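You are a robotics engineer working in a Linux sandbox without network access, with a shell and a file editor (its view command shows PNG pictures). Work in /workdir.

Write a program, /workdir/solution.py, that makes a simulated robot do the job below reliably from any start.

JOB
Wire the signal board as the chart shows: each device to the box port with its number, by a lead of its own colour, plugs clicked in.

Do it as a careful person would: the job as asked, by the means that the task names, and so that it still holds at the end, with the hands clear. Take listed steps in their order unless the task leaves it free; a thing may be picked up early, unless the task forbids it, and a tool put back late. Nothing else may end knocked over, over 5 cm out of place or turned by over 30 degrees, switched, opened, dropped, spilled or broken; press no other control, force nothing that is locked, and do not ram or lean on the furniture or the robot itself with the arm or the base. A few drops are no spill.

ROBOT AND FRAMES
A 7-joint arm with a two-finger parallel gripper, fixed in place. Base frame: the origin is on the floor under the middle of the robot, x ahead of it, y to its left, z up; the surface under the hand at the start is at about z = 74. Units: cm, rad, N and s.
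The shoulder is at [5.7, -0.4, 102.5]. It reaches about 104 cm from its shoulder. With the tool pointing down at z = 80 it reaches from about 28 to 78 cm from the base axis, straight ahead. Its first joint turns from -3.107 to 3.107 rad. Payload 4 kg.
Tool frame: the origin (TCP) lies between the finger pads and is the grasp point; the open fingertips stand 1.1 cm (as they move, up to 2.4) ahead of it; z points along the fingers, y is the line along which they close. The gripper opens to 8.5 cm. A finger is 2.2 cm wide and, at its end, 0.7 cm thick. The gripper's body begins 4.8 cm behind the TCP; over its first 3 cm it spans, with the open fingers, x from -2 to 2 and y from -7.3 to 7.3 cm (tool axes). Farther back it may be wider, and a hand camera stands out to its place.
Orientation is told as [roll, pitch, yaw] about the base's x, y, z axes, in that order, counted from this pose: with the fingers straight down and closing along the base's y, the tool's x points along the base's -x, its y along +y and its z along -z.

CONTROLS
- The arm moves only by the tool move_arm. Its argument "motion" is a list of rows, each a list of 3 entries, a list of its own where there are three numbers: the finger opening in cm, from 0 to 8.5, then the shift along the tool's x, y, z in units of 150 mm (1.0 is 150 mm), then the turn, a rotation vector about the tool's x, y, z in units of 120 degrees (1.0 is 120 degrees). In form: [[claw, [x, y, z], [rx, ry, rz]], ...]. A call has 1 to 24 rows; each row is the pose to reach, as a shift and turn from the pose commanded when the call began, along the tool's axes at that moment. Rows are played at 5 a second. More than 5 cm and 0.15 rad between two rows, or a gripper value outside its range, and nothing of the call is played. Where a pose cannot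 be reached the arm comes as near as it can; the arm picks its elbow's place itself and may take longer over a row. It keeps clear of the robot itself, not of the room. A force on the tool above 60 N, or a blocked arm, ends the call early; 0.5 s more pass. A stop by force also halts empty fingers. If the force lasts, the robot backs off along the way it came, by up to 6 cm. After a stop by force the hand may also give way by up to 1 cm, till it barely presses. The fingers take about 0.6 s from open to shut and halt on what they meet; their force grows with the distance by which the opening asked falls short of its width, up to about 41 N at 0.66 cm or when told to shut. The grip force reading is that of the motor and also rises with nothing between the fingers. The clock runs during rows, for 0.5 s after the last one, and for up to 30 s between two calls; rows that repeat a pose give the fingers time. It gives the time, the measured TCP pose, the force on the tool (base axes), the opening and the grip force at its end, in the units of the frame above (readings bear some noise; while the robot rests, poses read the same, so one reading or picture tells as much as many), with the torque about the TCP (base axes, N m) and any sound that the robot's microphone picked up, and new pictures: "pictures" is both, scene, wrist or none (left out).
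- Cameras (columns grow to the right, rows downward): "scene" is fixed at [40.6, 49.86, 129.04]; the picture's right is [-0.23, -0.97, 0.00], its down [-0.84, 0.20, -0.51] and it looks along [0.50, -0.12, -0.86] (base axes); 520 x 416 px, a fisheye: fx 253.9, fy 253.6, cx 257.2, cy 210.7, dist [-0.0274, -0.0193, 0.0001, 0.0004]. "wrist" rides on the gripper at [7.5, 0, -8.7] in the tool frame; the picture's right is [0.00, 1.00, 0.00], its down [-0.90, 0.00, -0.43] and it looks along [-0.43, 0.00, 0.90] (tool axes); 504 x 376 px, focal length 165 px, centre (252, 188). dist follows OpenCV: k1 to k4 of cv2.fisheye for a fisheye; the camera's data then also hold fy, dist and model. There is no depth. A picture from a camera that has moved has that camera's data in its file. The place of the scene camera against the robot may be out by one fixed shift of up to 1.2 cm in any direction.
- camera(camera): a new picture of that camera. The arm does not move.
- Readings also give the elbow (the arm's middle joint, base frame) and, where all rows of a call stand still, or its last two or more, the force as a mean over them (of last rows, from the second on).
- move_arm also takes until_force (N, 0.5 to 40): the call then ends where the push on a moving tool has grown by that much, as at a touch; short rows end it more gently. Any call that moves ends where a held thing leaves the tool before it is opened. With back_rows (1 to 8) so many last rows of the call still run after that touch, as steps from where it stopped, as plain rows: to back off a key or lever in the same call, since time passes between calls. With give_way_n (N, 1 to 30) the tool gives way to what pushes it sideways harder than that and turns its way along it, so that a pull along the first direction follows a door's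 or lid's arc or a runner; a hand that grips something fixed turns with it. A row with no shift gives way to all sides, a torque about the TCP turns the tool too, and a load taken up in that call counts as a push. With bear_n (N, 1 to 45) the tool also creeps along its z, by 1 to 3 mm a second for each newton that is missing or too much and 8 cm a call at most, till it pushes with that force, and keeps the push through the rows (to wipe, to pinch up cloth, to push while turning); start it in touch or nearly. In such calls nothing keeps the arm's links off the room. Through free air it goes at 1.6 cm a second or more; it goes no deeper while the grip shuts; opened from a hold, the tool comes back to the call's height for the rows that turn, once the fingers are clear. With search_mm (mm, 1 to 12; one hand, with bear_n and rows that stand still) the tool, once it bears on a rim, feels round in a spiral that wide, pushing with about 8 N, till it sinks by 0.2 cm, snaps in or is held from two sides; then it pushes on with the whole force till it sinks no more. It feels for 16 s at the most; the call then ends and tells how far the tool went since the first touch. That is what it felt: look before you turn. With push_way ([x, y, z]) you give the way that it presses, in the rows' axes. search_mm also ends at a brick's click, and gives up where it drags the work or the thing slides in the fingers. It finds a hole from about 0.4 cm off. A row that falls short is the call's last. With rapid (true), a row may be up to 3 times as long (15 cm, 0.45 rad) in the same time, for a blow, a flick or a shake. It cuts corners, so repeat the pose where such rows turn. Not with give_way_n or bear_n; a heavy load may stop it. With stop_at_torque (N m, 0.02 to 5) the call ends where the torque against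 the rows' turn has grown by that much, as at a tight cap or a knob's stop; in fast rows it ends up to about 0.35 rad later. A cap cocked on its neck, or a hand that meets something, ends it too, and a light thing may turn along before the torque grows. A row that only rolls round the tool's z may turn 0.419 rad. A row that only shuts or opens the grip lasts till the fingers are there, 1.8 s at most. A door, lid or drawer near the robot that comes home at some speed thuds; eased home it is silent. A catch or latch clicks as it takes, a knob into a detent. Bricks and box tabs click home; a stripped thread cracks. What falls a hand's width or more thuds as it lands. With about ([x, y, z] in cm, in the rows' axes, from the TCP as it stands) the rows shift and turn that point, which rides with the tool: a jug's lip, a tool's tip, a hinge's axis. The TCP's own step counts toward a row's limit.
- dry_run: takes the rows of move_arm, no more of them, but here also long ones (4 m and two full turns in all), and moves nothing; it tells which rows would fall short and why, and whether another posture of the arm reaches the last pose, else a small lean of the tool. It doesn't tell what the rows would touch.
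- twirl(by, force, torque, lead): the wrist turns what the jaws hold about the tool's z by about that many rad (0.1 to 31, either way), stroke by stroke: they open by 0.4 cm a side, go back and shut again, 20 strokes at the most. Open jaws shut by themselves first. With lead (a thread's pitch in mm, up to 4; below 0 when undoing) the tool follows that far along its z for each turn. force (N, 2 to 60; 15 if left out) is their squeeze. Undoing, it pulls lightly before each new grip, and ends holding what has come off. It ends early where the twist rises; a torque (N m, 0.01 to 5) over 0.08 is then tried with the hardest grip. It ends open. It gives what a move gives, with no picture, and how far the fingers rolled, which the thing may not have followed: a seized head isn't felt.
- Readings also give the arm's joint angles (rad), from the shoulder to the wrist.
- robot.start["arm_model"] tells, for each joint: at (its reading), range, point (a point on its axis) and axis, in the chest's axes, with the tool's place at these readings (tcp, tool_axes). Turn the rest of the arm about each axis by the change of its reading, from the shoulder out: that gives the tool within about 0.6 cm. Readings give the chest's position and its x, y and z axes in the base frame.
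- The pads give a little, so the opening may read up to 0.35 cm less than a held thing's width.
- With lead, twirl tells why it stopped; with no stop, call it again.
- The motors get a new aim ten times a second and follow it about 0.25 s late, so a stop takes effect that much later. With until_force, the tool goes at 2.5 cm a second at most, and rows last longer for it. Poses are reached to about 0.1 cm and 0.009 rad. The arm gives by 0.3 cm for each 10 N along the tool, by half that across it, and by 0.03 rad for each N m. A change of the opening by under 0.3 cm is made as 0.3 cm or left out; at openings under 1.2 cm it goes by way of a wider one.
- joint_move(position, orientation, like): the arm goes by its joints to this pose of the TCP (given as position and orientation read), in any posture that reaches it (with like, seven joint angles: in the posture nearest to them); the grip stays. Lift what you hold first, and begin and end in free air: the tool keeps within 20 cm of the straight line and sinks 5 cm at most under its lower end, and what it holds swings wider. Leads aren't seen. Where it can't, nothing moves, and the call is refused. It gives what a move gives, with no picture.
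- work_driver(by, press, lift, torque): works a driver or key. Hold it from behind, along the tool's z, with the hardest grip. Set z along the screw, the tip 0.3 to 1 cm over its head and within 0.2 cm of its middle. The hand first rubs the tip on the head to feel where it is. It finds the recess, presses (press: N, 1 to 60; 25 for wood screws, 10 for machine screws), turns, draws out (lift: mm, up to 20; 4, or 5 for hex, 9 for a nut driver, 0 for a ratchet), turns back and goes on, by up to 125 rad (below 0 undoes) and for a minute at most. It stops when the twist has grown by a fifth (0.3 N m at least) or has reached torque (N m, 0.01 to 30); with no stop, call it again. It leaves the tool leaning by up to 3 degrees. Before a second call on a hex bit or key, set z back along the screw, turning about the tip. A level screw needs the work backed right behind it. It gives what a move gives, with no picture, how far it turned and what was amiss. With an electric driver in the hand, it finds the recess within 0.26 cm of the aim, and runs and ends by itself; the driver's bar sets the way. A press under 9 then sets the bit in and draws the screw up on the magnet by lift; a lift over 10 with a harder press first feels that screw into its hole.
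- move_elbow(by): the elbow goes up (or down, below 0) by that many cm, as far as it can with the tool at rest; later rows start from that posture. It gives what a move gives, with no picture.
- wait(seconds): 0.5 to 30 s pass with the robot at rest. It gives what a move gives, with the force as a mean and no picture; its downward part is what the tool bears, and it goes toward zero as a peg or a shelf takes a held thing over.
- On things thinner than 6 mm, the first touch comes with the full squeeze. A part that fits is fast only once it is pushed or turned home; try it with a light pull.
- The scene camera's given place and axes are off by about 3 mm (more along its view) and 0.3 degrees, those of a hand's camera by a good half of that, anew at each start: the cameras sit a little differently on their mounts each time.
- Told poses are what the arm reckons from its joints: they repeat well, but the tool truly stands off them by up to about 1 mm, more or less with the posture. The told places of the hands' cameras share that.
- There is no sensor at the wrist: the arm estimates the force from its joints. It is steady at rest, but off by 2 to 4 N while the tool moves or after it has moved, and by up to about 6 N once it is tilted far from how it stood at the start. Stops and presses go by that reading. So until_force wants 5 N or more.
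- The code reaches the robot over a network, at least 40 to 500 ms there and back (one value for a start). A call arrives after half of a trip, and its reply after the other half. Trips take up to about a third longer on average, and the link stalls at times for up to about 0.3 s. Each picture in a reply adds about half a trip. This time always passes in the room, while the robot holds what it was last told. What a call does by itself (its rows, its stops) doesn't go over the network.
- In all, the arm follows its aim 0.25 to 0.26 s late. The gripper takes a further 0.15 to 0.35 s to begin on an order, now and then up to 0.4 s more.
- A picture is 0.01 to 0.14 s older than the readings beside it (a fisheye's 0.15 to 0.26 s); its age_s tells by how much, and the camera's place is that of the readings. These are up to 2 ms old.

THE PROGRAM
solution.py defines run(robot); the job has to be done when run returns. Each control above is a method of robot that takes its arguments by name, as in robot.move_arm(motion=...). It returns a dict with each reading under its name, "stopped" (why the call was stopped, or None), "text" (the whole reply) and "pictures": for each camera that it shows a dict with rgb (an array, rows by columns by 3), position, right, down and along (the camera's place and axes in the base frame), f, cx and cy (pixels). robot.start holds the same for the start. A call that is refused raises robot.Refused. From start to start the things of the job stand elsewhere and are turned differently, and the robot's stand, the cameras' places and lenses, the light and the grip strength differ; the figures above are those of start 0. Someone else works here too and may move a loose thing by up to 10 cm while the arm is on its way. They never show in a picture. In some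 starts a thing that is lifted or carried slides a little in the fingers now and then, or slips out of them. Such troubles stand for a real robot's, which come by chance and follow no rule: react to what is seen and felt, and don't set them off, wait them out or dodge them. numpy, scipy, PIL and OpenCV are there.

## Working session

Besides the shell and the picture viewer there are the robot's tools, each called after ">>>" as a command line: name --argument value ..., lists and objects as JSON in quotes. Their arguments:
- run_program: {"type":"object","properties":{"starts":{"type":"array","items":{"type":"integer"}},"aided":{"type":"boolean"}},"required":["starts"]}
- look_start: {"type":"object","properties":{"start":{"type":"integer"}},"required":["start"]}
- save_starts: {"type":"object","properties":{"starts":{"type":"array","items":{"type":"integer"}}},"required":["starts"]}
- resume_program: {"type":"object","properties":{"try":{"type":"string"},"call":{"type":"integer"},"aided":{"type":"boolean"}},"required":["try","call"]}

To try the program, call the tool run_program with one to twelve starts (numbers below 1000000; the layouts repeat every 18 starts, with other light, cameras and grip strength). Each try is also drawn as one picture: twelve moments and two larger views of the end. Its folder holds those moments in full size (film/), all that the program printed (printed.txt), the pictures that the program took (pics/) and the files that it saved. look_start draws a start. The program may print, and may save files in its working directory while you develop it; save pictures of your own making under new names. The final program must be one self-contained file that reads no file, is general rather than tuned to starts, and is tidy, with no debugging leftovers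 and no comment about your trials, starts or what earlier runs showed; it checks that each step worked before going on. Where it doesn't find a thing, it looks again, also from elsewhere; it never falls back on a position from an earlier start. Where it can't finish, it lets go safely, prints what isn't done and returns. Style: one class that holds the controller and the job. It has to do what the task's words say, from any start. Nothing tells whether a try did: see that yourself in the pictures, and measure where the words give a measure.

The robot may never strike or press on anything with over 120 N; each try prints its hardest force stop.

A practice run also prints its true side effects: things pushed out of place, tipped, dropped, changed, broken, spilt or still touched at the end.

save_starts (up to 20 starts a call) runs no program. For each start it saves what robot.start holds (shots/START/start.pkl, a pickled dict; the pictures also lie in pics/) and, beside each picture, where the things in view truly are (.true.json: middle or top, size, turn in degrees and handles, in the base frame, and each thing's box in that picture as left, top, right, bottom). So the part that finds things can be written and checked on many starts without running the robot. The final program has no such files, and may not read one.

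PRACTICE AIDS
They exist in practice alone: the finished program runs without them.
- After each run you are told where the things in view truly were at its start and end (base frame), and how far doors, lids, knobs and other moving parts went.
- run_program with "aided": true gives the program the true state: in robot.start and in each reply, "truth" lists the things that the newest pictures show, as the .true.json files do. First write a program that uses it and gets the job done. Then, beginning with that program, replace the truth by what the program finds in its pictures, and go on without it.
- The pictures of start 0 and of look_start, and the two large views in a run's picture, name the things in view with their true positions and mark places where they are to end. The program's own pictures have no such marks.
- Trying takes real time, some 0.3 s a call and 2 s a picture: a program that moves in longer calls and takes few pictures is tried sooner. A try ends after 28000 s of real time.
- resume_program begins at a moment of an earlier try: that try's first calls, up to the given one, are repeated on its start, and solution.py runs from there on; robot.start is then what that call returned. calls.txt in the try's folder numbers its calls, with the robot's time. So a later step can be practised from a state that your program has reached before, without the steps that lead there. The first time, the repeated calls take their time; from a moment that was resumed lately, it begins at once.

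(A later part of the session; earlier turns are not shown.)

```bash
cd /workdir && cat src/50_plugs*
```

```text
    # ----------------------------------------------------------------- plugs

    def tint(self, shot, colour):
        """How surely each pixel has this colour of lead, or is as "dark" as a pin, from 0 to 1."""
        if colour not in shot.tints:
            red, green, blue = np.moveaxis(shot.rgb / self.white, -1, 0)
            top = np.maximum(np.maximum(red, green), blue)
            light = np.percentile(top[shot.free > 0], 80)
            if colour == "dark":
                shot.tints[colour] = ramp(top / light, 0.75, 0.25).astype(np.float32)
            else:
                excess = {"yellow": np.minimum(red - blue, 1.3 * (green - blue)) - 1.5 * np.maximum(green - red, 0),
                          "blue": np.minimum(blue - red, 1.7 * (blue - green)),
                          "red": np.minimum(red - blue, 1.3 * (red - green) - 0.6 * np.maximum(green - blue, 0))}[colour]
                shot.tints[colour] = ramp(excess / (top + 0.1 * light), 0.12, 0.5).astype(np.float32)
        return shot.tints[colour]

    def from_above(self, shot, image, middle, reach, scale, height):
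        """The image laid on a level square at that height, and the places of its cells."""
        steps = np.arange(-reach * scale, reach * scale + 1) / scale
        x, y = np.meshgrid(steps + middle[0], steps + middle[1], indexing="ij")
        points = np.stack([x, y, 0 * x + height], -1)
        return sample(image, self.project(shot, points)), points

    def plug_score(self, shot, colour, centres, ways):
        """How much each pose looks like a plug in the picture: about 1 for a clear one."""
        sight = unit(centres - self.eye(shot)[0])
        side = unit(np.cross(ways, sight))
        frame = np.stack([ways, side, np.cross(ways, side)], -2)

        def mean(name, spots):
            pixels = self.project(shot, centres[..., None, :] + np.array(spots) @ frame)
            return (sample(self.tint(shot, name), pixels) * sample(shot.free, pixels)).mean(-1)

        barrel = mean(colour, [(s, k, np.sqrt(0.64 - k * k)) for s in (-0.85, 0, 0.85) for k in (-0.55, 0, 0.55)])
        beside = mean(colour, [(s, k, 0) for s in (-0.8, 0, 0.8) for k in (-1.2, 1.2)] + [(-2.2, -0.9, 0), (-2.2, 0.9, 0)])
        nut = mean(colour, [(1.75, -0.3, 0.7), (1.75, 0.3, 0.7), (2.7, 0, 0.3)])
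        boot = mean(colour, [(-1.8, 0, 0.3), (-2.3, 0, 0.2)])
        pin = mean("dark", [(2.6, 0, 0.3), (2.9, 0, 0.2)])
        around = mean("dark", [(2.9, -1.0, 0), (2.9, 1.0, 0)])
        return barrel * (0.45 + 0.15 * boot + 0.4 * pin) - 0.4 * beside - 0.4 * nut - 0.1 * around

    def spot_plugs(self, shot, colours=COLOURS, height=None):
        """The plugs in one picture, taken to lie level at this height."""
        scale, found = 5, []
        height = self.table + PLUG_RADIUS if height is None else height
        eye = self.eye(shot)[0]
        middle = eye + shot.tool[:, 2] * (eye[2] - height) / max(-shot.tool[2, 2], 0.5)
        ways = level(np.radians(np.arange(0, 360, 10)))
        shifts = np.array([(x, y, 0) for x in np.arange(-0.8, 0.81, 0.2) for y in np.arange(-0.8, 0.81, 0.2)])
        for colour in colours:
            view, points = self.from_above(shot, self.tint(shot, colour) * shot.free, middle, 36, scale, height)
            depth = cv2.distanceTransform((view > 0.45).astype(np.uint8), cv2.DIST_L2, 5) / scale
            depth[(depth > 1.9) | (length(points - eye) > 2.0 * (eye[2] - height)) | self.hidden(points, eye)] = 0
            for _ in range(24):
                cell = np.unravel_index(np.argmax(depth), depth.shape)
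                if depth[cell] < 0.55:
                    break
                depth[length(points - points[cell]) < 1.5] = 0
                centres, tried = np.broadcast_arrays(points[cell] + shifts[:, None], ways)
                score = self.plug_score(shot, colour, centres, tried)
                best = np.unravel_index(np.argmax(score), score.shape)
                if score[best] > 0.55:
                    found.append(Record(colour=colour, centre=centres[best], way=tried[best], score=score[best]))
        return self.distinct(found)

    def hidden(self, points, eye):
        """Which points the devices or the chart cover, seen from the eye."""
        covered = np.zeros(points.shape[:-1], bool)
        start, ends = self.to_board(eye), self.to_board(points)
        for height in (0.0, -1.0, -2.0, -3.0):
            crossing = start + (ends - start) * ((height - start[2]) / (ends[..., 2:] - start[2]))
            covered |= ((np.abs(crossing[..., 1]) < PITCH * SLOTS / 2) & (crossing[..., 0] < DEVICE_SPAN[1])
                        & (crossing[..., 0] > DEVICE_SPAN[0] - (1.0 if height < 0 else 0)) & (ends[..., 2] < height))
        if self.chart is not None:
            start, ends = ((p - self.chart.origin) @ self.chart.axes for p in (eye, points))
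            crossing = start + (ends - start) * (start[0] / (start[0] - ends[..., :1] - 1e-6))
            covered |= (ends[..., 0] > 0) & (np.abs(crossing[..., 1]) < CHART_SIZE[0] / 2)
        return covered | (np.abs(self.to_board(points)[..., 1]) > 62)

    @staticmethod
    def distinct(plugs):
        kept = []
        for plug in sorted(plugs, key=lambda p: -p.score):
            if all(length(plug.centre - other.centre) > 1.45 for other in kept):
                kept.append(plug)
        return kept

    def outline_distance(self, shot, pixels, centre, way, part):
        """Signed distance, in pixels, from the outline of one part of a plug."""
        frame = axes_from(way, np.cross(way, centre - self.eye(shot)[0]))
        circle = level(np.arange(16) * np.pi / 8) @ frame.T
        rims = self.project(shot, np.concatenate([centre + place * way + radius * circle for place, radius in part]))
        corners = rims[cv2.convexHull(rims.astype(np.float32), returnPoints=False)[:, 0]]
        normals = unit(np.roll(corners, -1, 0) - corners) @ [[0, -1], [1, 0]]
        return (pixels @ normals.T - (corners * normals).sum(1)).max(1)

    def fit_plug(self, shots, plug, stiffness, side=None):
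        """Fits a plug's outline to the pictures.

        Its pose changes along, across and above itself, then in yaw and pitch; the
        stiffness tells how firmly each of these five is held to the given pose.
        """
        side = unit(np.cross(UP, plug.way)) if side is None else side
        frame = np.array([plug.way, side, np.cross(plug.way, side)])

        def pose(change):
            return plug.centre + change[:3] @ frame, unit(frame[0] + change[3:] @ frame[1:] / TIP)

        def misfit(change, views):
            centre, way = pose(change)
            errors = [change * stiffness]
            for shot, pixels, tint, dark, weight in views:
                barrel, boot, nut, pin = (ramp(self.outline_distance(shot, pixels, centre, way, part), 1.2, -1.2)
                                          for part in (BARREL, BOOT, NUT, PIN))
                facing = np.dot(way, self.eye(shot)[0] - centre) > 0
                body = np.maximum(barrel, boot) * (1 - nut * facing)
                errors += [weight[0] * (body - tint), weight[1] * (1 - nut) * (pin - dark)]
            return np.concatenate(errors)

        change = np.zeros(5)
        for margin in (0.7, 0.35):
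            centre, way = pose(change)
            views = []
            for shot in shots:
                size = shot.f / np.dot(centre - self.eye(shot)[0], self.eye(shot)[1][:, 2])
                steps = np.arange(-int(5 * size), 5 * size, max(1, int(size / 7)))
                pixels = np.round(self.project(shot, centre)) + np.stack(np.meshgrid(steps, steps), -1).reshape(-1, 2)
                gap = [self.outline_distance(shot, pixels, centre, way, part) / size for part in (BARREL, NUT, PIN)]
                weight = np.array([gap[0] < margin, (gap[2] < margin) & (gap[1] > 0.1) & (gap[0] > 0.1)])
                weight = weight * sample(shot.free, pixels) * (steps[1] - steps[0]) * 7 / size
                used = weight.any(0)
                if used.any():
                    views.append((shot, pixels[used], *(sample(self.tint(shot, name), pixels[used])
                                                        for name in (plug.colour, "dark")), weight[:, used]))
            change = least_squares(misfit, change, args=(views,), loss="soft_l1", f_scale=0.5, max_nfev=12, xtol=1e-3).x
        centre, way = pose(change)
        score = min(self.plug_score(shot, plug.colour, centre, way) for shot in shots)
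        return Record(colour=plug.colour, centre=centre, way=way, score=score, change=change)

    def measure(self, shots, colour, around, reach):
        """The plugs of this colour near a point, in any attitude, from two pictures."""
        def best_of(centres, ways):
            centres, ways = np.broadcast_arrays(centres[:, None], ways)
            score = sum(self.plug_score(shot, colour, centres, ways) for shot in shots) / len(shots)
            score[centres[..., 2] + TIP * ways[..., 2] < self.table] = 0
            best = np.unravel_index(np.argmax(score), score.shape)
            return Record(colour=colour, centre=centres[best], way=ways[best], score=score[best])

        def directions(headings, pitches):
            headings, pitches = grid(headings, pitches)
            return np.cos(pitches)[:, None] * level(headings) + np.sin(pitches)[:, None] * UP

        eye, height = self.eye(shots[0])[0], self.table + PLUG_RADIUS
        view, points = self.from_above(shots[0], self.tint(shots[0], colour) * shots[0].free, around, int(reach) + 4, 5, height)
        depth = cv2.distanceTransform((view > 0.45).astype(np.uint8), cv2.DIST_L2, 5) / 5
        solid = cv2.erode(self.tint(shots[1], colour), np.ones((5, 5)))
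        shifts = np.column_stack(grid(*[[-0.6, -0.3, 0, 0.3, 0.6]] * 2, [-0.3, 0, 0.3]))
        found = []
        for _ in range(40):
            cell = np.unravel_index(np.argmax(depth), depth.shape)
            if depth[cell] < 0.55:
                break
            depth[length(points - points[cell]) < 1.0] = 0
            centres = points[cell] + np.outer(np.arange(0, 9, 0.35), (eye - points[cell]) / (eye[2] - height))
            centres = centres[(sample(solid, self.project(shots[1], centres)) > 0.5) & (self.fixture_gap(centres) > 0.3)
                              & (length((centres - around)[:, :2]) < reach + 1)]
            if len(centres):
                plug = best_of(centres, directions(np.radians(np.arange(0, 360, 15)), np.radians(np.arange(-75, 31, 15))))
                if plug.score > 0.35:
                    near = np.array([-0.15, 0, 0.15])
                    found.append(best_of(plug.centre + shifts, directions(heading_of(plug.way) + near, np.arcsin(plug.way[2]) + near)))
        plugs = [self.fit_plug(shots, plug, 1.0) for plug in self.distinct(found)[:5] if plug.score > 0.55]
        for k, plug in enumerate(plugs):
            if plug.centre[2] < height + 0.15 and abs(plug.way[2]) < 0.1:
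                flat = Record(colour=colour, centre=np.append(plug.centre[:2], height), way=level(heading_of(plug.way)))
                plugs[k] = self.fit_plug(shots, flat, np.array([1, 1, 1000, 1, 1000]))
        return self.distinct([plug for plug in plugs if plug.score > 0.7 and self.fixture_gap(plug.centre) > 0.3])

    def in_clear_view(self, shot, points):
        eye = self.eye(shot)[0]
        pixels = self.project(shot, points)
        inside = (np.abs(pixels - shot.centre) < shot.centre - 12).all(-1) & (sample(shot.free, pixels - [0, -10]) > 0.9)
        return inside & (length(points - eye) < 1.7 * (eye[2] - self.table)) & ~self.hidden(points, eye)

    def take_stock(self, shot):
        """Brings the list of loose plugs and the map of what lies on the table up to date."""
        found = [plug for plug in self.spot_plugs(shot) if plug.score > 0.65]
        unseen = [plug for plug in self.loose if not self.in_clear_view(shot, plug.centre)]
        self.loose = self.distinct(found + unseen)
        coloured = cv2.dilate(np.max([self.tint(shot, colour) for colour in COLOURS], 0), np.ones((3, 3)))
        seen = self.in_clear_view(shot, self.ground)
        self.clutter[seen] = sample(coloured, self.project(shot, self.ground[seen])) > 0.5
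        return found

    def room_at(self, points):
        """Distance on the table to the nearest lead seen there."""
        room = cv2.distanceTransform((~self.clutter).astype(np.uint8), cv2.DIST_L2, 5) * 0.4
        return sample(room, (points - self.ground[0, 0]) @ self.board.axes[:, 1::-1] / 0.4)
```

```bash
cd /workdir && cat src/60_grasp*
```

```text
    # -------------------------------------------------------------- grasping

    @staticmethod
    def grasp_poses(centres, ways, leans, flips, skews, rolls, bites):
        """Tool poses that pinch a plug's barrel with a corner of the pads.

        The fingers lean towards the camera's side, which is that of the plug's tip
        or, flipped, of its tail; they may be skewed and rolled against the plug,
        and they reach past its axis by the bite.
        """
        pitch = np.arcsin(np.clip(ways[..., 2], -1, 1)) * (1 - 2 * flips)
        heading = heading_of(ways) + np.pi * flips + skews
        axes = (attitude(np.stack([heading, pitch, rolls], -1)) @ DOWN_AXES
                @ attitude(np.stack([0 * leans, leans, 0 * leans], -1)))
        slope = np.maximum(np.abs(np.sin(leans)), 1e-6)
        inward = np.minimum(bites / slope / 2, FINGER_HALF_WIDTH)
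        spot = np.stack([np.sign(leans) * (inward - FINGER_HALF_WIDTH), 0 * leans,
                         FINGER_END - (bites - inward * slope) / np.cos(leans)], -1)
        return centres - (axes @ spot[..., None])[..., 0], axes

    def pose_cost(self, positions, axes, opening, margin=0.0, floor=0.1, shyness=2.5):
        """Cost of hand poses by reach and clearance; inf where one is not possible."""
        points, radii = self.hand_at(positions, axes, opening, with_plug=False)
        gap = self.fixture_gap(points) - radii - margin
        low = points[..., 2] - radii - self.table - 1.5 * margin
        cost = np.full(len(positions), np.inf)
        free = (gap[:, :PADS].min(1) > 0.1) & (gap[:, PADS:].min(1) > 0.4) & (low.min(1) > floor)
        if free.any():
            joints, awkward = self.postures(positions[free], axes[free])
            cost[free] = (awkward + np.where(self.arm_gap(joints) > 1, 0, np.inf) + ramp(gap[free].min(1), 1.2, 0)
                          + shyness * self.tangle(points[free], radii).max(1))
        return cost

    @staticmethod
    def way_back(axes, way):
        """The direction in which fingers with these axes leave a plug without sweeping along it."""
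        fingers = axes[..., 2]
        return unit(0.8 * unit((fingers @ way)[..., None] * way - fingers) - fingers + 0.5 * UP)

    def plan_grasp(self, plug, styles, by_pin=False):
        """The best grasp of a plug in one of these styles; all but the rough ones are fit for plugging."""
        raised = plug.centre[2] > self.table + PLUG_RADIUS + 0.2
        for_plugging = styles is not ROUGH
        places, openings = [0, 1.3], (READY, READY - 0.6)
        if for_plugging:
            places = [GRIP_PLACE, GRIP_PLACE + 0.4]
            skews, rolls, bites = ([0, -10, 10], range(-180, 180, 15), [BITE, 0.9]) if raised else ([0, -8, 8], [0], [BITE])
        elif by_pin:
            places, openings, skews, rolls, bites = [2.8, 3.05, 3.35], (1.3,), [0], [0], [BITE]
        elif raised:
            skews, rolls, bites = [0], range(-180, 180, 20), [0.4, 0.9]
        else:
            skews, rolls, bites = [0, -12, 12, -24, 24, -34, 34], [0, -9, 9], [BITE, 0.35]
        style, places, skews, rolls, bites = grid(range(len(styles)), places, np.radians(skews), np.radians(rolls), bites)
        leans, flips, wish = np.array(styles)[style].T
        wish = (wish + (places - places[0]) / np.ptp(places) + (8 if for_plugging else 4) * np.abs(skews)
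                + 2.5 * np.abs(rolls) * length(plug.way[:2]) + 2 * (bites.max() - bites) + 2 * by_pin)
        positions, axes = self.grasp_poses(plug.centre + np.outer(places, plug.way), plug.way, np.radians(leans),
                                           flips, skews, rolls, bites)
        cost = np.array([wish + openings[0] - opening + self.pose_cost(positions, axes, opening)
                         + self.crowding(plug, positions, axes, opening + 2.0 * np.abs(skews), by_pin) for opening in openings])
        starts = positions + 5 * self.way_back(axes, plug.way)
        hopeful = cost.min(0) < min(cost.min() + 5, 20)
        cost[:, ~hopeful] = np.inf
        if hopeful.any():
            cost[:, hopeful] += self.pose_cost(starts[hopeful], axes[hopeful], READY, shyness=1.0)
        narrow, best = np.unravel_index(np.argmin(cost), cost.shape)
        if not np.isfinite(cost[narrow, best]):
            return None
        return Record(position=positions[best], axes=axes[best], cost=cost[narrow, best], for_plugging=for_plugging,
                      flat=not raised, opening=openings[narrow] + 2.0 * abs(skews[best]),
                      width=2 * (PIN[0][1] if by_pin else PLUG_RADIUS),
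                      info=np.array([leans[best], *np.degrees([skews[best], rolls[best]]), bites[best], places[best], openings[narrow], cost[narrow, best]]))

    def missed(self, plug):
        """How often a plug at this place could not be measured or taken."""
        return sum(length(plug.centre - point) < 2.2 for point in self.misses)

    def any_grasp(self, plug, styles):
        """A grasp fit for plugging, unless a rough one, by the barrel or the pin, is much better or has yet to be tried."""
        missed, best = self.missed(plug), None
        for number, (kind, by_pin, extra) in enumerate(((styles, False, 0.0), (ROUGH, False, 4.0), (ROUGH, True, 4.0))):
            extra += 10 * (missed > 0 and number != missed % 3)
            grasp = self.plan_grasp(plug, kind, by_pin) if best is None or best.cost > extra + 1 else None
            if grasp and (best is None or grasp.cost + extra < best.cost):
                best = grasp
                best.cost += extra
        if best:
            best.cost += 1.5 * missed
        return best

    def bend_of(self, plug):
        """1 where the lead's other plug lies to the right of this one, -1 to the left, 0 if unknown."""
        right = np.cross(plug.way, UP)
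        mates = [other.centre - plug.centre for other in self.loose if other.colour == plug.colour
                 and 1.5 < length(other.centre - plug.centre) < 7 and other.way @ plug.way > 0.6]
        return np.sign(min(mates, key=lambda m: abs(m @ plug.way) + abs(length(m) - 3.4)) @ right) if mates else 0

    @staticmethod
    def plug_gap(points, plug):
        """About how far points are from a plug and the start of its cable."""
        along = (points - plug.centre) @ plug.way
        aside = length(points - plug.centre - along[..., None] * plug.way)
        return np.min([np.maximum(aside - max(near[1], far[1]), np.maximum(near[0] - along, along - far[0]))
                       for near, far in (CABLE, BOOT, BARREL, NUT, PIN)], 0)

    def crowding(self, plug, positions, axes, openings, by_pin):
        """Grows where the fingertips would come down on leads, or on plugs next to this one."""
        balls = self.hand_balls(0.0)[:PADS]
        spread = balls[:, :3] + np.sign(balls[:, 1:2]) * openings[:, None, None] * [0, 0.5, 0]
        points, radii = positions[:, None] + spread @ np.swapaxes(axes, -1, -2), balls[:, 3]
        low = ramp(points[..., 2] - radii - self.table, 1.5, 0.3) * (radii > 0)
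        cost = 8 * (low * (self.room_at(points) < 0.15)).sum(1) / np.maximum(low.sum(1), 4)
        for other in [p for p in self.loose if 1.3 < length((p.centre - plug.centre)[:2]) < 8] + [plug] * by_pin:
            cost += 14 * ramp((self.plug_gap(points, other) - radii).min(1), 0.12, -0.35)
        return cost

    def inspect(self, colour, point, side, reach, heading, base, lean=0.2):
        """The plugs of this colour within reach of a point, measured from two places."""
        shots = self.look_from([point - base * side, point + base * side], 16 + 0.5 * reach, heading, lean, 0.6)
        if shots is None:
            return []
        self.take_stock(shots[1])
        plugs = self.measure(shots, colour, point, reach)
        for plug in plugs:
            self.forget(plug)
        self.loose += plugs
        for plug in plugs:
            self.trace("measured", self.to_board(plug.centre) + [0, 0, 4], np.degrees([heading_of(plug.way), np.arcsin(plug.way[2])]), plug.score)
        return plugs

    def forget(self, plug):
        self.loose = [other for other in self.loose if length((other.centre - plug.centre)[:2]) > 1.5]

    def feel_table(self):
        """Lowers the fingertips till they are just clear of the table, and gives its height."""
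        position, axes = self.aim
        self.glide(position - 0.6 * UP, step=0.08, until_force=5.5)
        points, radii = self.hand_at(self.position, self.axes, self.opening)
        height = (points[:, 2] - radii).min()
        if height > self.table + 0.25:
            self.trace("MET table", height - self.table, self.reply["ft_force"], self.reply["stopped"])
            raise Trouble("the fingers met something beside the plug")
        self.glide(np.append(position[:2], self.position[2] + 0.08), axes)
        return height

    def take(self, plug, grasp):
        """Pinches a measured plug and lifts it a little."""
        if self.popped:
            raise Trouble("a plug was heard to come out")
        self.misses.append(plug.centre.copy())
        self.opening = grasp.opening
        back = self.way_back(grasp.axes, plug.way)
        if not self.travel(grasp.position + 5 * back, grasp.axes):
            raise Trouble("the plug is out of reach")
        self.glide(grasp.position + 1.2 * back, step=1.2)
        before = np.array(self.reply["ft_force"])
        self.glide(grasp.position, step=0.3, rest=1, until_force=9)
        if length(self.position - grasp.position) > 0.3:
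            self.trace("MET", self.position - grasp.position, back, before, np.array(self.reply["ft_force"]), self.reply["stopped"], grasp.info, "call", self.robot.n)
            raise Trouble("the fingers met something beside the plug")
        if grasp.flat and grasp.for_plugging:
            plug.centre[2] += self.feel_table() - self.table
        self.trace("closing")
        width = self.grip(0.0)
        way = self.axes.T @ plug.way
        centre = self.axes.T @ (plug.centre - self.position)
        self.trace("grip", width, self.reply["grip_force"], centre, way, grasp.info, np.degrees(angles_of(self.axes)))
        if abs(width - grasp.width) > (0.16 if grasp.for_plugging else 0.12 + 0.22 * grasp.width):
            raise Trouble("the fingers did not close on the plug alone")
        self.misses.pop()
        self.forget(plug)
        self.held = Record(colour=plug.colour, centre=centre * [1, 0, 1], way=unit(way * [1, 0, 1]), width=grasp.width)
        self.glide(grasp.position + 3 * UP, step=1.0)
        self.check_hold()

    def plan_cable_grasp(self, plug):
        """A stretch of cable behind a plug, with room for the fingers on both sides, and a grasp for it."""
        side, behind = level(heading_of(plug.way) + np.pi / 2), plug.centre - 6 * plug.way
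        shots = self.look_from([behind - 3.5 * side, behind + 3.5 * side], 17, heading_of(behind), 0.1, 0.6)
        if shots is None:
            return None, None
        self.take_stock(shots[1])
        back, across, heights, skews = grid(np.arange(4, 13, 0.75), np.arange(-4, 4.01, 0.125), [0.3, 0.8, 1.3],
                                            np.radians(np.arange(-48, 49, 12)))
        centres = plug.centre + np.outer(back, np.cross(UP, side)) + np.outer(across, side)
        centres[:, 2] = self.table + heights
        ways = level(heading_of(plug.way) + skews)

        def tints(colours, offsets):
            spots = np.column_stack(grid([-1.1, 0, 1.1], offsets)) @ np.stack([ways, np.cross(UP, ways)], 1)
            pixels = [self.project(shot, centres[:, None] + spots) for shot in shots]
            return np.array([sample(sum(self.tint(shot, colour) for colour in colours) * shot.free, where).mean(1)
                             for shot, where in zip(shots, pixels)])

        score = (tints([plug.colour], [-0.15, 0.15]).min(0) - 3 * tints(COLOURS, [-1.4, -0.7, 0.7, 1.4]).max(0)
                 - 0.02 * back - 0.03 * np.abs(across))
        kept, style = grid(np.argsort(-score)[:40], range(len(ROUGH)))
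        leans, flips, wish = np.array(ROUGH)[style].T
        positions, axes = self.grasp_poses(centres[kept], ways[kept], np.radians(leans), flips, 0 * leans, 0 * leans,
                                           heights[kept] - 0.12)
        cost = (np.where(score[kept] > 0.2, -10 * score[kept], np.inf) + 3 * wish
                + sum(self.pose_cost(positions + rise * UP, axes, 1.3) for rise in (0, 5)))
        best = int(np.argmin(cost))
        self.trace("cable", score[kept[best]], back[kept[best]], across[kept[best]], heights[kept[best]], cost[best])
        if not np.isfinite(cost[best]):
            return None, None
        return (Record(colour=plug.colour, centre=centres[kept[best]], way=ways[kept[best]]),
                Record(position=positions[best], axes=axes[best], opening=1.3, width=CABLE_PINCHED,
                       flat=True, for_plugging=False, info=leans[best]))

    def draw_aside(self, plug):
        """Draws a plug that is hard to get at into the open by its cable; gives its new place, or None if it can't."""
        cable, grasp = self.plan_cable_grasp(plug)
        if cable is None:
            return None
        self.take(cable, grasp)
        shifts = 5.5 * level(np.radians(np.arange(0, 360, 20)))
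        places = plug.centre + shifts
        room = np.min([self.room_at(places), self.fixture_gap(places), self.to_board(places)[:, 0] - self.edge - 3], 0)
        cost = self.pose_cost(grasp.position + shifts + UP, np.array([grasp.axes] * len(shifts)), READY) - 2 * room
        shift = shifts[np.argmin(cost)] * np.isfinite(cost.min())
        self.glide(grasp.position + shift + 2 * UP, step=1.0)
        self.glide(grasp.position + shift + 0.5 * UP, step=0.3, until_force=7)
        self.release()
        self.glide(self.aim[0] + 2 * UP - 3 * self.axes[:, 2])
        self.misses = [point for point in self.misses if length(point - plug.centre) > 4]
        self.trace("drawn", shift)
        return plug.centre + shift

    def still_holds(self):
        return abs(self.reply["grip_width"] - self.held.width) < 0.12 + 0.27 * self.held.width

    def check_hold(self):
        if not self.still_holds():
            raise Trouble("the plug slipped out of the fingers")

    def release(self):
        self.grip(max(self.opening, READY))
        self.held = None

    def set_down(self, centres, ways, cost, styles, bend=0):
        """Lets go of the held plug in the best of these poses from which it can be taken in the best style.

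        It is brought in from the side of its mate, so that the two are drawn apart.
        """
        cost = cost + sum(3 * (length(centres - point) < 4) for point in self.misses)
        order = np.argsort(cost)[:500]
        centres, ways, zero = centres[order], ways[order], np.zeros(len(order))
        lean, flip, _ = min(styles, key=lambda style: style[2])
        positions, axes = self.grasp_poses(centres, ways, zero + np.radians(lean), zero + flip, zero, zero, zero + BITE)
        cost = cost[order] + self.pose_cost(positions, axes, READY) + self.pose_cost(positions + 5 * UP, axes, READY)
        kept, tips = grid(np.argsort(cost)[:120], [0.0, 0.45, -0.45])
        centres, ways = centres[kept], ways[kept]
        side = np.sign(self.held.way[0])
        lean = np.pi / 2 - np.arctan2(abs(self.held.way[0]), self.held.way[2]) + np.arcsin(ways[:, 2]) - tips
        axes = attitude(np.column_stack([heading_of(ways) + np.pi * (side < 0), side * lean, 0 * lean]))
        positions = centres - axes @ self.held.centre + np.outer(0.15 + 1.8 * np.abs(tips), UP)
        starts = positions + 3.5 * UP + 6 * bend * unit(np.cross(ways, UP))
        cost = (cost[kept] + 3 * np.abs(tips) + self.pose_cost(positions, axes, READY, floor=-1.0)
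                + self.pose_cost(starts, axes, READY))
        for best in np.argsort(cost)[:4]:
            if np.isfinite(cost[best]) and self.travel(starts[best], axes[best]):
                self.glide(positions[best] + 1.5 * UP, step=1.0)
                self.glide(positions[best], step=0.3, until_force=7)
                self.release()
                self.glide(positions[best] + 2 * UP - 3 * axes[best][:, 2])
                self.trace("set down", self.to_board(centres[best]), np.degrees(heading_of(ways[best])), tips[best], cost[best])
                return centres[best]
        raise Trouble("there is no place to lay the plug")

    def lay_within_reach(self, styles, bend):
        """Lays a loose lead's plug on a free spot where it can be taken for plugging; gives that spot."""
        start, way = self.position + self.axes @ self.held.centre, self.axes @ self.held.way
        now = heading_of(way) if abs(way[2]) < 0.9 else angles_of(self.axes)[0]
        u, v, heading = grid(np.arange(self.edge + 6, 24, 3.0), np.arange(-48, 49, 3.0), np.radians(np.arange(-100, 101, 20)))
        centres, ways = self.from_board(np.column_stack([u, v, 0 * u + PLUG_RADIUS - BOARD_HEIGHT])), level(heading)
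        mates = centres + 4 * bend * np.cross(ways, UP)
        room = np.min([np.minimum(self.room_at(spots), self.fixture_gap(spots))
                       for spots in [centres + s * ways for s in (-4, -1, 2, 4)] + [mates]], 0)
        wrist = centres - 27 * ways - self.arm.point[0]
        cost = (length(centres - start) / 10 + 0.7 * np.abs(wrap(heading - now)) + 6 * ramp(room, 4.0, 1.5)
                + 8 * ramp(length(wrist[:, :2]), 62, 72) + 3 * ramp(length(centres[:, :2]), 62, 76)
                + sum(4 * ramp(self.to_board(spots)[:, 0], self.edge + 11, self.edge - 3) ** 2 * 3
                      for spots in (centres, mates - 14 * ways, mates + 2 * ways)))
        return self.set_down(centres, ways, np.where(room > 1.5, cost, np.inf), styles, bend)

    def stand_free_end(self, anchor, styles):
        """Stands the second plug on its tip in front of the board, pointing away from the first; gives its place."""
        u, aside, skew = grid(self.lane() - np.array([1.0, 2.5]), np.arange(-12, 13, 2.0), [-0.3, 0, 0.3])
        tips = self.from_board(np.column_stack([u, self.slot_v(anchor[1]) + aside, 0 * u + 0.4 - BOARD_HEIGHT]))
        ways = unit(level(heading_of(tips - self.socket_point(anchor)) + skew) - 0.37 * UP)
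        cost = (np.abs(length(tips - self.position) - 9) / 5 + np.abs(skew)
                + 6 * ramp(self.room_at(tips - 1.5 * ways), 4.0, 1.0))
        return self.set_down(tips - TIP * ways, ways, cost, styles)
```

```bash
cd /workdir && cat src/70_insert*
```

```text
    # -------------------------------------------------------------- plugging

    def upright_poses(self, point, bearings, held=None):
        """Tool poses that hold the plug pin down with its tip at the point, the hand standing off along the bearings."""
        held = held or self.held or USUAL_HOLD
        lean = -np.arctan2(held.way[0], held.way[2])
        axes = attitude(np.column_stack([bearings + np.pi * (lean > 0), 0 * bearings + lean, 0 * bearings]))
        return point - axes @ (held.centre + TIP * held.way), axes

    def rate_bearings(self, socket, held=None):
        """The bearings from which the hand might plug into a socket, and their costs."""
        bearings = np.radians(np.arange(-175, 180, 5))
        positions, axes = self.upright_poses(self.socket_point(socket) - PIN_LENGTH * UP, bearings, held)
        cost = sum(self.pose_cost(positions - back * axes[:, :, 2], axes, READY - 0.5, shyness=0.7) for back in (0, 6))
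        finished_side = self.sweep * bearings > 0
        cost += np.abs(np.abs(bearings) - np.pi / 2) + (4.0 * ~finished_side if socket[0] == "device" else 1.2 * finished_side)
        return bearings, cost + 3 * ramp(np.abs(bearings), 1.4, 0.7)

    def plan_insertion(self, socket, side=0):
        """The bearing from which the hand best reaches a socket, if need be from the given side."""
        bearings, cost = self.rate_bearings(socket)
        best = int(np.argmin(cost + 7 * (side * bearings < 0)))
        self.trace("insertion", socket, np.degrees(bearings[best]), cost[best])
        if not np.isfinite(cost[best]):
            raise Trouble("the socket cannot be reached")
        return bearings[best]

    def styles_for(self, socket, styles):
        """These ways to pinch a plug, each made dearer by the trouble of reaching the socket in it."""
        extra = []
        for angle in np.radians([lean for lean, _, _ in styles]):
            held = Record(centre=USUAL_HOLD.centre * [np.sign(angle), 1, 1],
                          way=np.array([np.sign(angle) * np.cos(angle), 0, abs(np.sin(angle))]))
            extra.append(min(self.rate_bearings(socket, held)[1].min(), 20))
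        return [(lean, flip, wish + more - min(extra)) for (lean, flip, wish), more in zip(styles, extra)]

    def hover(self, socket, bearing, height):
        positions, axes = self.upright_poses(self.socket_point(socket) + height * UP, np.array([bearing]))
        return self.station(positions[0], axes[0])

    def lane(self):
        return (self.edge + PLATE_SPAN[0]) / 2

    def carry_lead(self, socket, bearing, bend, inwards):
        """Hoists a lead by its held plug, stands its free end in front of the board and goes to the device.

        The free end is stood this much nearer to the board than usual; gives that point.
        """
        goal = self.hover(socket, bearing, 2.0)
        side = -np.sign(bearing)
        offsets = np.arange(-4.0, 14.0)
        u = self.lane() + 2.4 + 0.9 * bend * side + inwards
        spots = np.column_stack([0 * offsets + u, self.slot_v(socket[1]) + side * offsets, 0 * offsets - BOARD_HEIGHT])
        spot = spots[np.argmin(np.abs(offsets - 9) + 20 * ramp(self.room_at(self.from_board(spots)), 5.0, 0.0)), :2]
        along = heading_of(-side * self.board.axes[:, 1])
        slant = goal[4] + np.radians(42)
        inner = PLATE_SPAN[0] - 3

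        def over(u, v, height, heading, lean):
            """The station from which the free end hangs over this spot."""
            offset = 7.5 * level(heading) - 1.3 * bend * level(heading - np.pi / 2)
            return np.array([*(self.from_board([u, v, height]) + offset), heading, lean, 0.0])

        def hoist(here):
            chains, extra = [], []
            u0, v0, _ = self.to_board(here[:3] - 7.5 * level(here[3]))
            beside = u0 > inner and abs(v0) > PLATE_SPAN[2]
            start = np.array([max(u0, inner), np.sign(v0) * max(abs(v0), 30) if beside else v0])
            gate = np.array([inner, np.sign(v0) * 28]) if beside else spot
            for pull, swing, ease in zip(*grid([0.0, 0.3, 0.6, 1.0], [0.0, 0.5], [0.0, 0.35, 0.7])):
                hoisted = over(*(start + pull * (gate - start)), 30, here[3] + swing * (along - here[3]), slant)
                chain = [(here + hoisted) / 2 + [0, 0, 2, 0, 0, 0], hoisted]
                if beside:
                    chain.append(over(*gate, 30, (hoisted[3] + along) / 2, slant))
                chains.append([here] + [self.eased(station, ease) for station in chain + [over(*spot, 29, along, slant)]])
                extra.append(20 * pull + 10 * swing + 15 * ease)
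            return chains, np.array(extra)

        def land(here):
            stood = [over(*spot, height, along, goal[4] * share) for height, share in ((11, 1.0), (13, 0.7), (15, 0.3))]
            return [[here, low, goal + [0, 0, 2.5, 0, 0, 0], goal] for low in stood], np.array([0, 10, 20])

        if not self.take_route(hoist):
            raise Trouble("there is no way to the front of the board")
        self.note(self.robot.wait(seconds=3))
        self.trace("hanging")
        if not self.take_route(land, step=1.5):
            raise Trouble("there is no way to the device")
        return self.from_board([*spot, -BOARD_HEIGHT])

    def carry_free_end(self, anchor, socket, bearing):
        """Takes the second plug over the first one to its socket."""
        goal = self.hover(socket, bearing, 2.0)
        base = self.socket_point(anchor)
        raising = np.sign(self.held.way[0])

        def plan(here):
            chains, extra = [], []
            for top, slant in zip(*grid([18.0, 15.0, 12.0], [0.7, 1.0, 0.4])):
                up = np.array([*here[:2], base[2] + 10, here[3], (here[4] + goal[4] + raising * slant) / 2, here[5] / 2])
                up[:2] += 0.2 * (base - here[:3])[:2]
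                over = np.array([*(base + self.board.axes @ [-3, 0, top]), goal[3], goal[4] + raising * slant, 0])
                above = np.array([*goal[:2], base[2] + top - 3, goal[3], goal[4] + raising * 0.35, 0])
                above[:2] += (2 * level(bearing) + 0.2 * (base - goal[:3]))[:2]
                chains.append([here, up, over, above, goal + [0, 0, 3, 0, 0, 0], goal])
                extra.append(3 * (18 - top) + 5 * abs(slant - 0.7))
            return chains, np.array(extra)

        if not self.take_route(plan, rest=2):
            raise Trouble("there is no way to the socket")

    def tip_height(self, socket):
        tip = self.position + self.axes @ (self.held.centre + TIP * self.held.way)
        return tip[2] - self.socket_point(socket)[2]

    def peck(self, socket, position, axes, clear):
        """Lowers the pin lightly at one spot; gives how high its tip then is over the board."""
        over = position + clear * UP
        lifted = np.append(self.aim[0][:2], over[2])
        self.play(self.line(lifted, axes, 1.0) + self.line(over, axes, 1.0, (lifted, axes)))
        self.glide(position + (clear - 1.3) * UP, step=0.12, until_force=6)
        return self.tip_height(socket)

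    def feel_top(self, socket, position, axes):
        """The height at which the pin's tip meets the top beside the socket, where no cable lies."""
        surface = self.peck(socket, position - 1.4 * self.board.axes[:, 0], axes, 0.7)
        if surface > 0.25:
            surface = min(surface, self.peck(socket, position + 1.15 * self.board.axes[:, 0], axes, surface + 0.4))
        return surface

    def find_hole(self, socket, position, axes, surface, count):
        """Feels for the socket with the pin at so many spots round a pose; gives the pose that fits, or None."""
        across = axes[:, 1]
        out = np.cross(across, UP)
        spots = np.column_stack(grid(np.arange(-4, 5), np.arange(-2, 3))).astype(float)
        spots[:, 0] += spots[:, 1] % 2 / 2
        spots *= [0.25, 0.21]
        tried = []
        for a, b in spots[np.argsort(np.hypot(spots[:, 0], 1.7 * spots[:, 1]), kind="stable")][:count]:
            shift = a * out + b * across
            height = self.peck(socket, position + shift, axes, surface + 0.3)
            tried.append(float(round(height - surface, 2)))
            if height < surface - 0.18:
                self.trace("PECKS", socket, round(surface, 2), tried, np.array([a, b]))
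                return position + shift
        self.trace("pecks", surface, tried)
        return None

    def straighten(self, socket, offset, surface):
        """Turns the hand about the pin in the socket, as a plug that was found this far off sits askew in the fingers."""
        if length(offset) > 0.2:
            position, axes = self.aim
            pivot = self.socket_point(socket) + (surface - 0.3) * UP
            tilt = turn(np.cross(UP, -0.5 * offset) / TIP)
            self.glide(pivot + tilt @ (position - pivot), tilt @ axes, step=0.3)

    def sweep_aside(self, position, axes, entry):
        """Lifts the plug and slides it low across the socket from the entry's side, to push cables out of its way."""
        start = position + self.board.axes @ entry
        if not np.isfinite(self.pose_cost(start[None], axes[None], READY - 0.5)[0]):
            return False
        lifted = np.append(self.position[:2], position[2] + 4)
        self.play(self.line(lifted, axes, 1.0) + self.line(start + 4 * UP, axes, 1.0, (lifted, axes)))
        self.glide(start + 0.25 * UP, step=0.4, until_force=7)
        self.glide(position + 0.45 * (position - start) + 0.25 * UP, step=0.4, until_force=8)
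        return True

    def push_home(self, socket, surface):
        """Pushes the plug in, rocking it in widening circles, as it jams unless it stands straight."""
        position, axes = self.aim
        straight = position + axes @ self.held.centre
        log = []
        for radius, force in ((0, 9), (0, 17), (0, 19), (0.22, 19), (0, 19), (0.32, 20), (0, 20), (0.42, 22), (0, 24), (0.3, 26)):
            drift = (self.position + self.axes @ self.held.centre - straight) * [1, 1, 0]
            if not log:
                drift *= 0
            sink = np.clip(0.07 * (force + self.idle - self.reply["ft_force"][2]), 0.05, 0.7)
            position = position - np.clip(0.6 * drift, -0.1, 0.1) - sink * UP
            circle = [(position + radius * level(a), axes) for a in np.linspace(0, 2.25 * np.pi, 10 * (radius > 0))]
            self.play(self.line(position, axes, 0.25) + circle + [(position, axes)])
            log.append("%.2f/%.0f" % (self.tip_height(socket) - surface, self.reply["ft_force"][2] - self.idle))
            if self.clicked or self.tip_height(socket) < surface - PIN_LENGTH - 0.7:
                break
        self.trace("PUSH", self.clicked, " ".join(log), (self.position + self.axes @ self.held.centre - self.socket_point(socket))[:2], (straight - self.socket_point(socket))[:2])
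        self.glide(self.position + 0.05 * UP, axes, step=0.5)
        return self.clicked

    def insert(self, socket, bearing):
        """Plugs the held plug into a socket, lets go and backs away."""
        self.check_hold()
        self.idle = self.reply["ft_force"][2]
        self.clicked = False
        positions, axes = self.upright_poses(self.socket_point(socket), np.array([bearing]))
        position, axes = positions[0], axes[0]
        surface = self.feel_top(socket, position, axes)
        if surface < -0.45:
            raise Trouble("the plug has turned in the fingers")
        hole = None
        for entry in (None, (2.6, 0, 0), (0, -2.6 * self.sweep, 0), (-2.6, 0, 0)):
            around = position if hole is None else hole
            if entry is None or self.sweep_aside(around + min(surface, 0.2) * UP, axes, entry):
                surface = surface if entry is None else self.feel_top(socket, around, axes) if surface > 0.25 else surface
                found = self.find_hole(socket, around, axes, surface, 21 if entry is None else 9)
                if found is not None:
                    hole = found
                    self.straighten(socket, hole - position, surface)
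                    if self.push_home(socket, surface):
                        break
            self.check_hold()
        else:
            raise Trouble("the plug did not click in")
        self.seated.add(socket)
        self.grip(READY - 0.5)
        self.held = None
        self.back_away(socket, bearing)
        self.opening = READY

    def back_away(self, socket, bearing):
        """Draws the open fingers off a seated plug and out of reach of the leads.

        A lead may have looped round a knuckle.  It slides off when the hand steps
        aside, away from the other row of sockets, so the hand does that at a port
        and wherever it feels a pull.
        """
        position, axes = self.aim
        back, out = -axes[:, 2], level(bearing)
        at_port = socket[0] == "port"
        side = axes[:, 1] * np.sign(axes[:, 1] @ self.board.axes[:, 0]) * (1 if at_port else -1)
        clear = position + 3.5 * back + 0.4 * out
        legs = np.array([7 * back + 3 * out + 3 * UP, 8 * back + 2 * UP, 3 * back + 7 * UP, 5 * back])
        for aside in (6.5, 11.0, -5.0) if at_port else (0.0, 6.5, -5.0):
            start = clear + aside * side
            possible = np.isfinite(self.pose_cost(start + np.vstack([np.zeros(3), legs]), np.array([axes] * 5), READY, margin=0.3))
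            if possible[0] and possible[1:].any():
                self.play(self.line(clear, axes, 1.5) + self.line(start, axes, 1.5, (clear, axes)))
                if self.glide(start + legs[np.argmax(possible[1:])], step=0.5, until_force=7.5) or not self.reply["stopped"]:
                    return
                self.trace("SNAG", aside, np.array(self.reply["ft_force"]))
                self.glide(start, step=1.5)
        self.glide(clear + 4 * back, step=1.0)

    def unplug(self, socket, wire):
        """Takes a plug out of its socket again, in a grasp fit for plugging."""
        self.seated.remove(socket)
        try:
            tip = self.socket_point(socket) - PIN_LENGTH * UP
            positions, axes = self.upright_poses(tip, np.array([self.plan_insertion(socket, -wire.bend)]))
            self.take(Record(colour=wire.colour, centre=tip + TIP * UP, way=-UP),
                      Record(position=positions[0], axes=axes[0], opening=READY, flat=False, for_plugging=True,
                             width=2 * PLUG_RADIUS, info=0))
        except Trouble:
            self.seated.add(socket)
            raise
        self.popped = False
```

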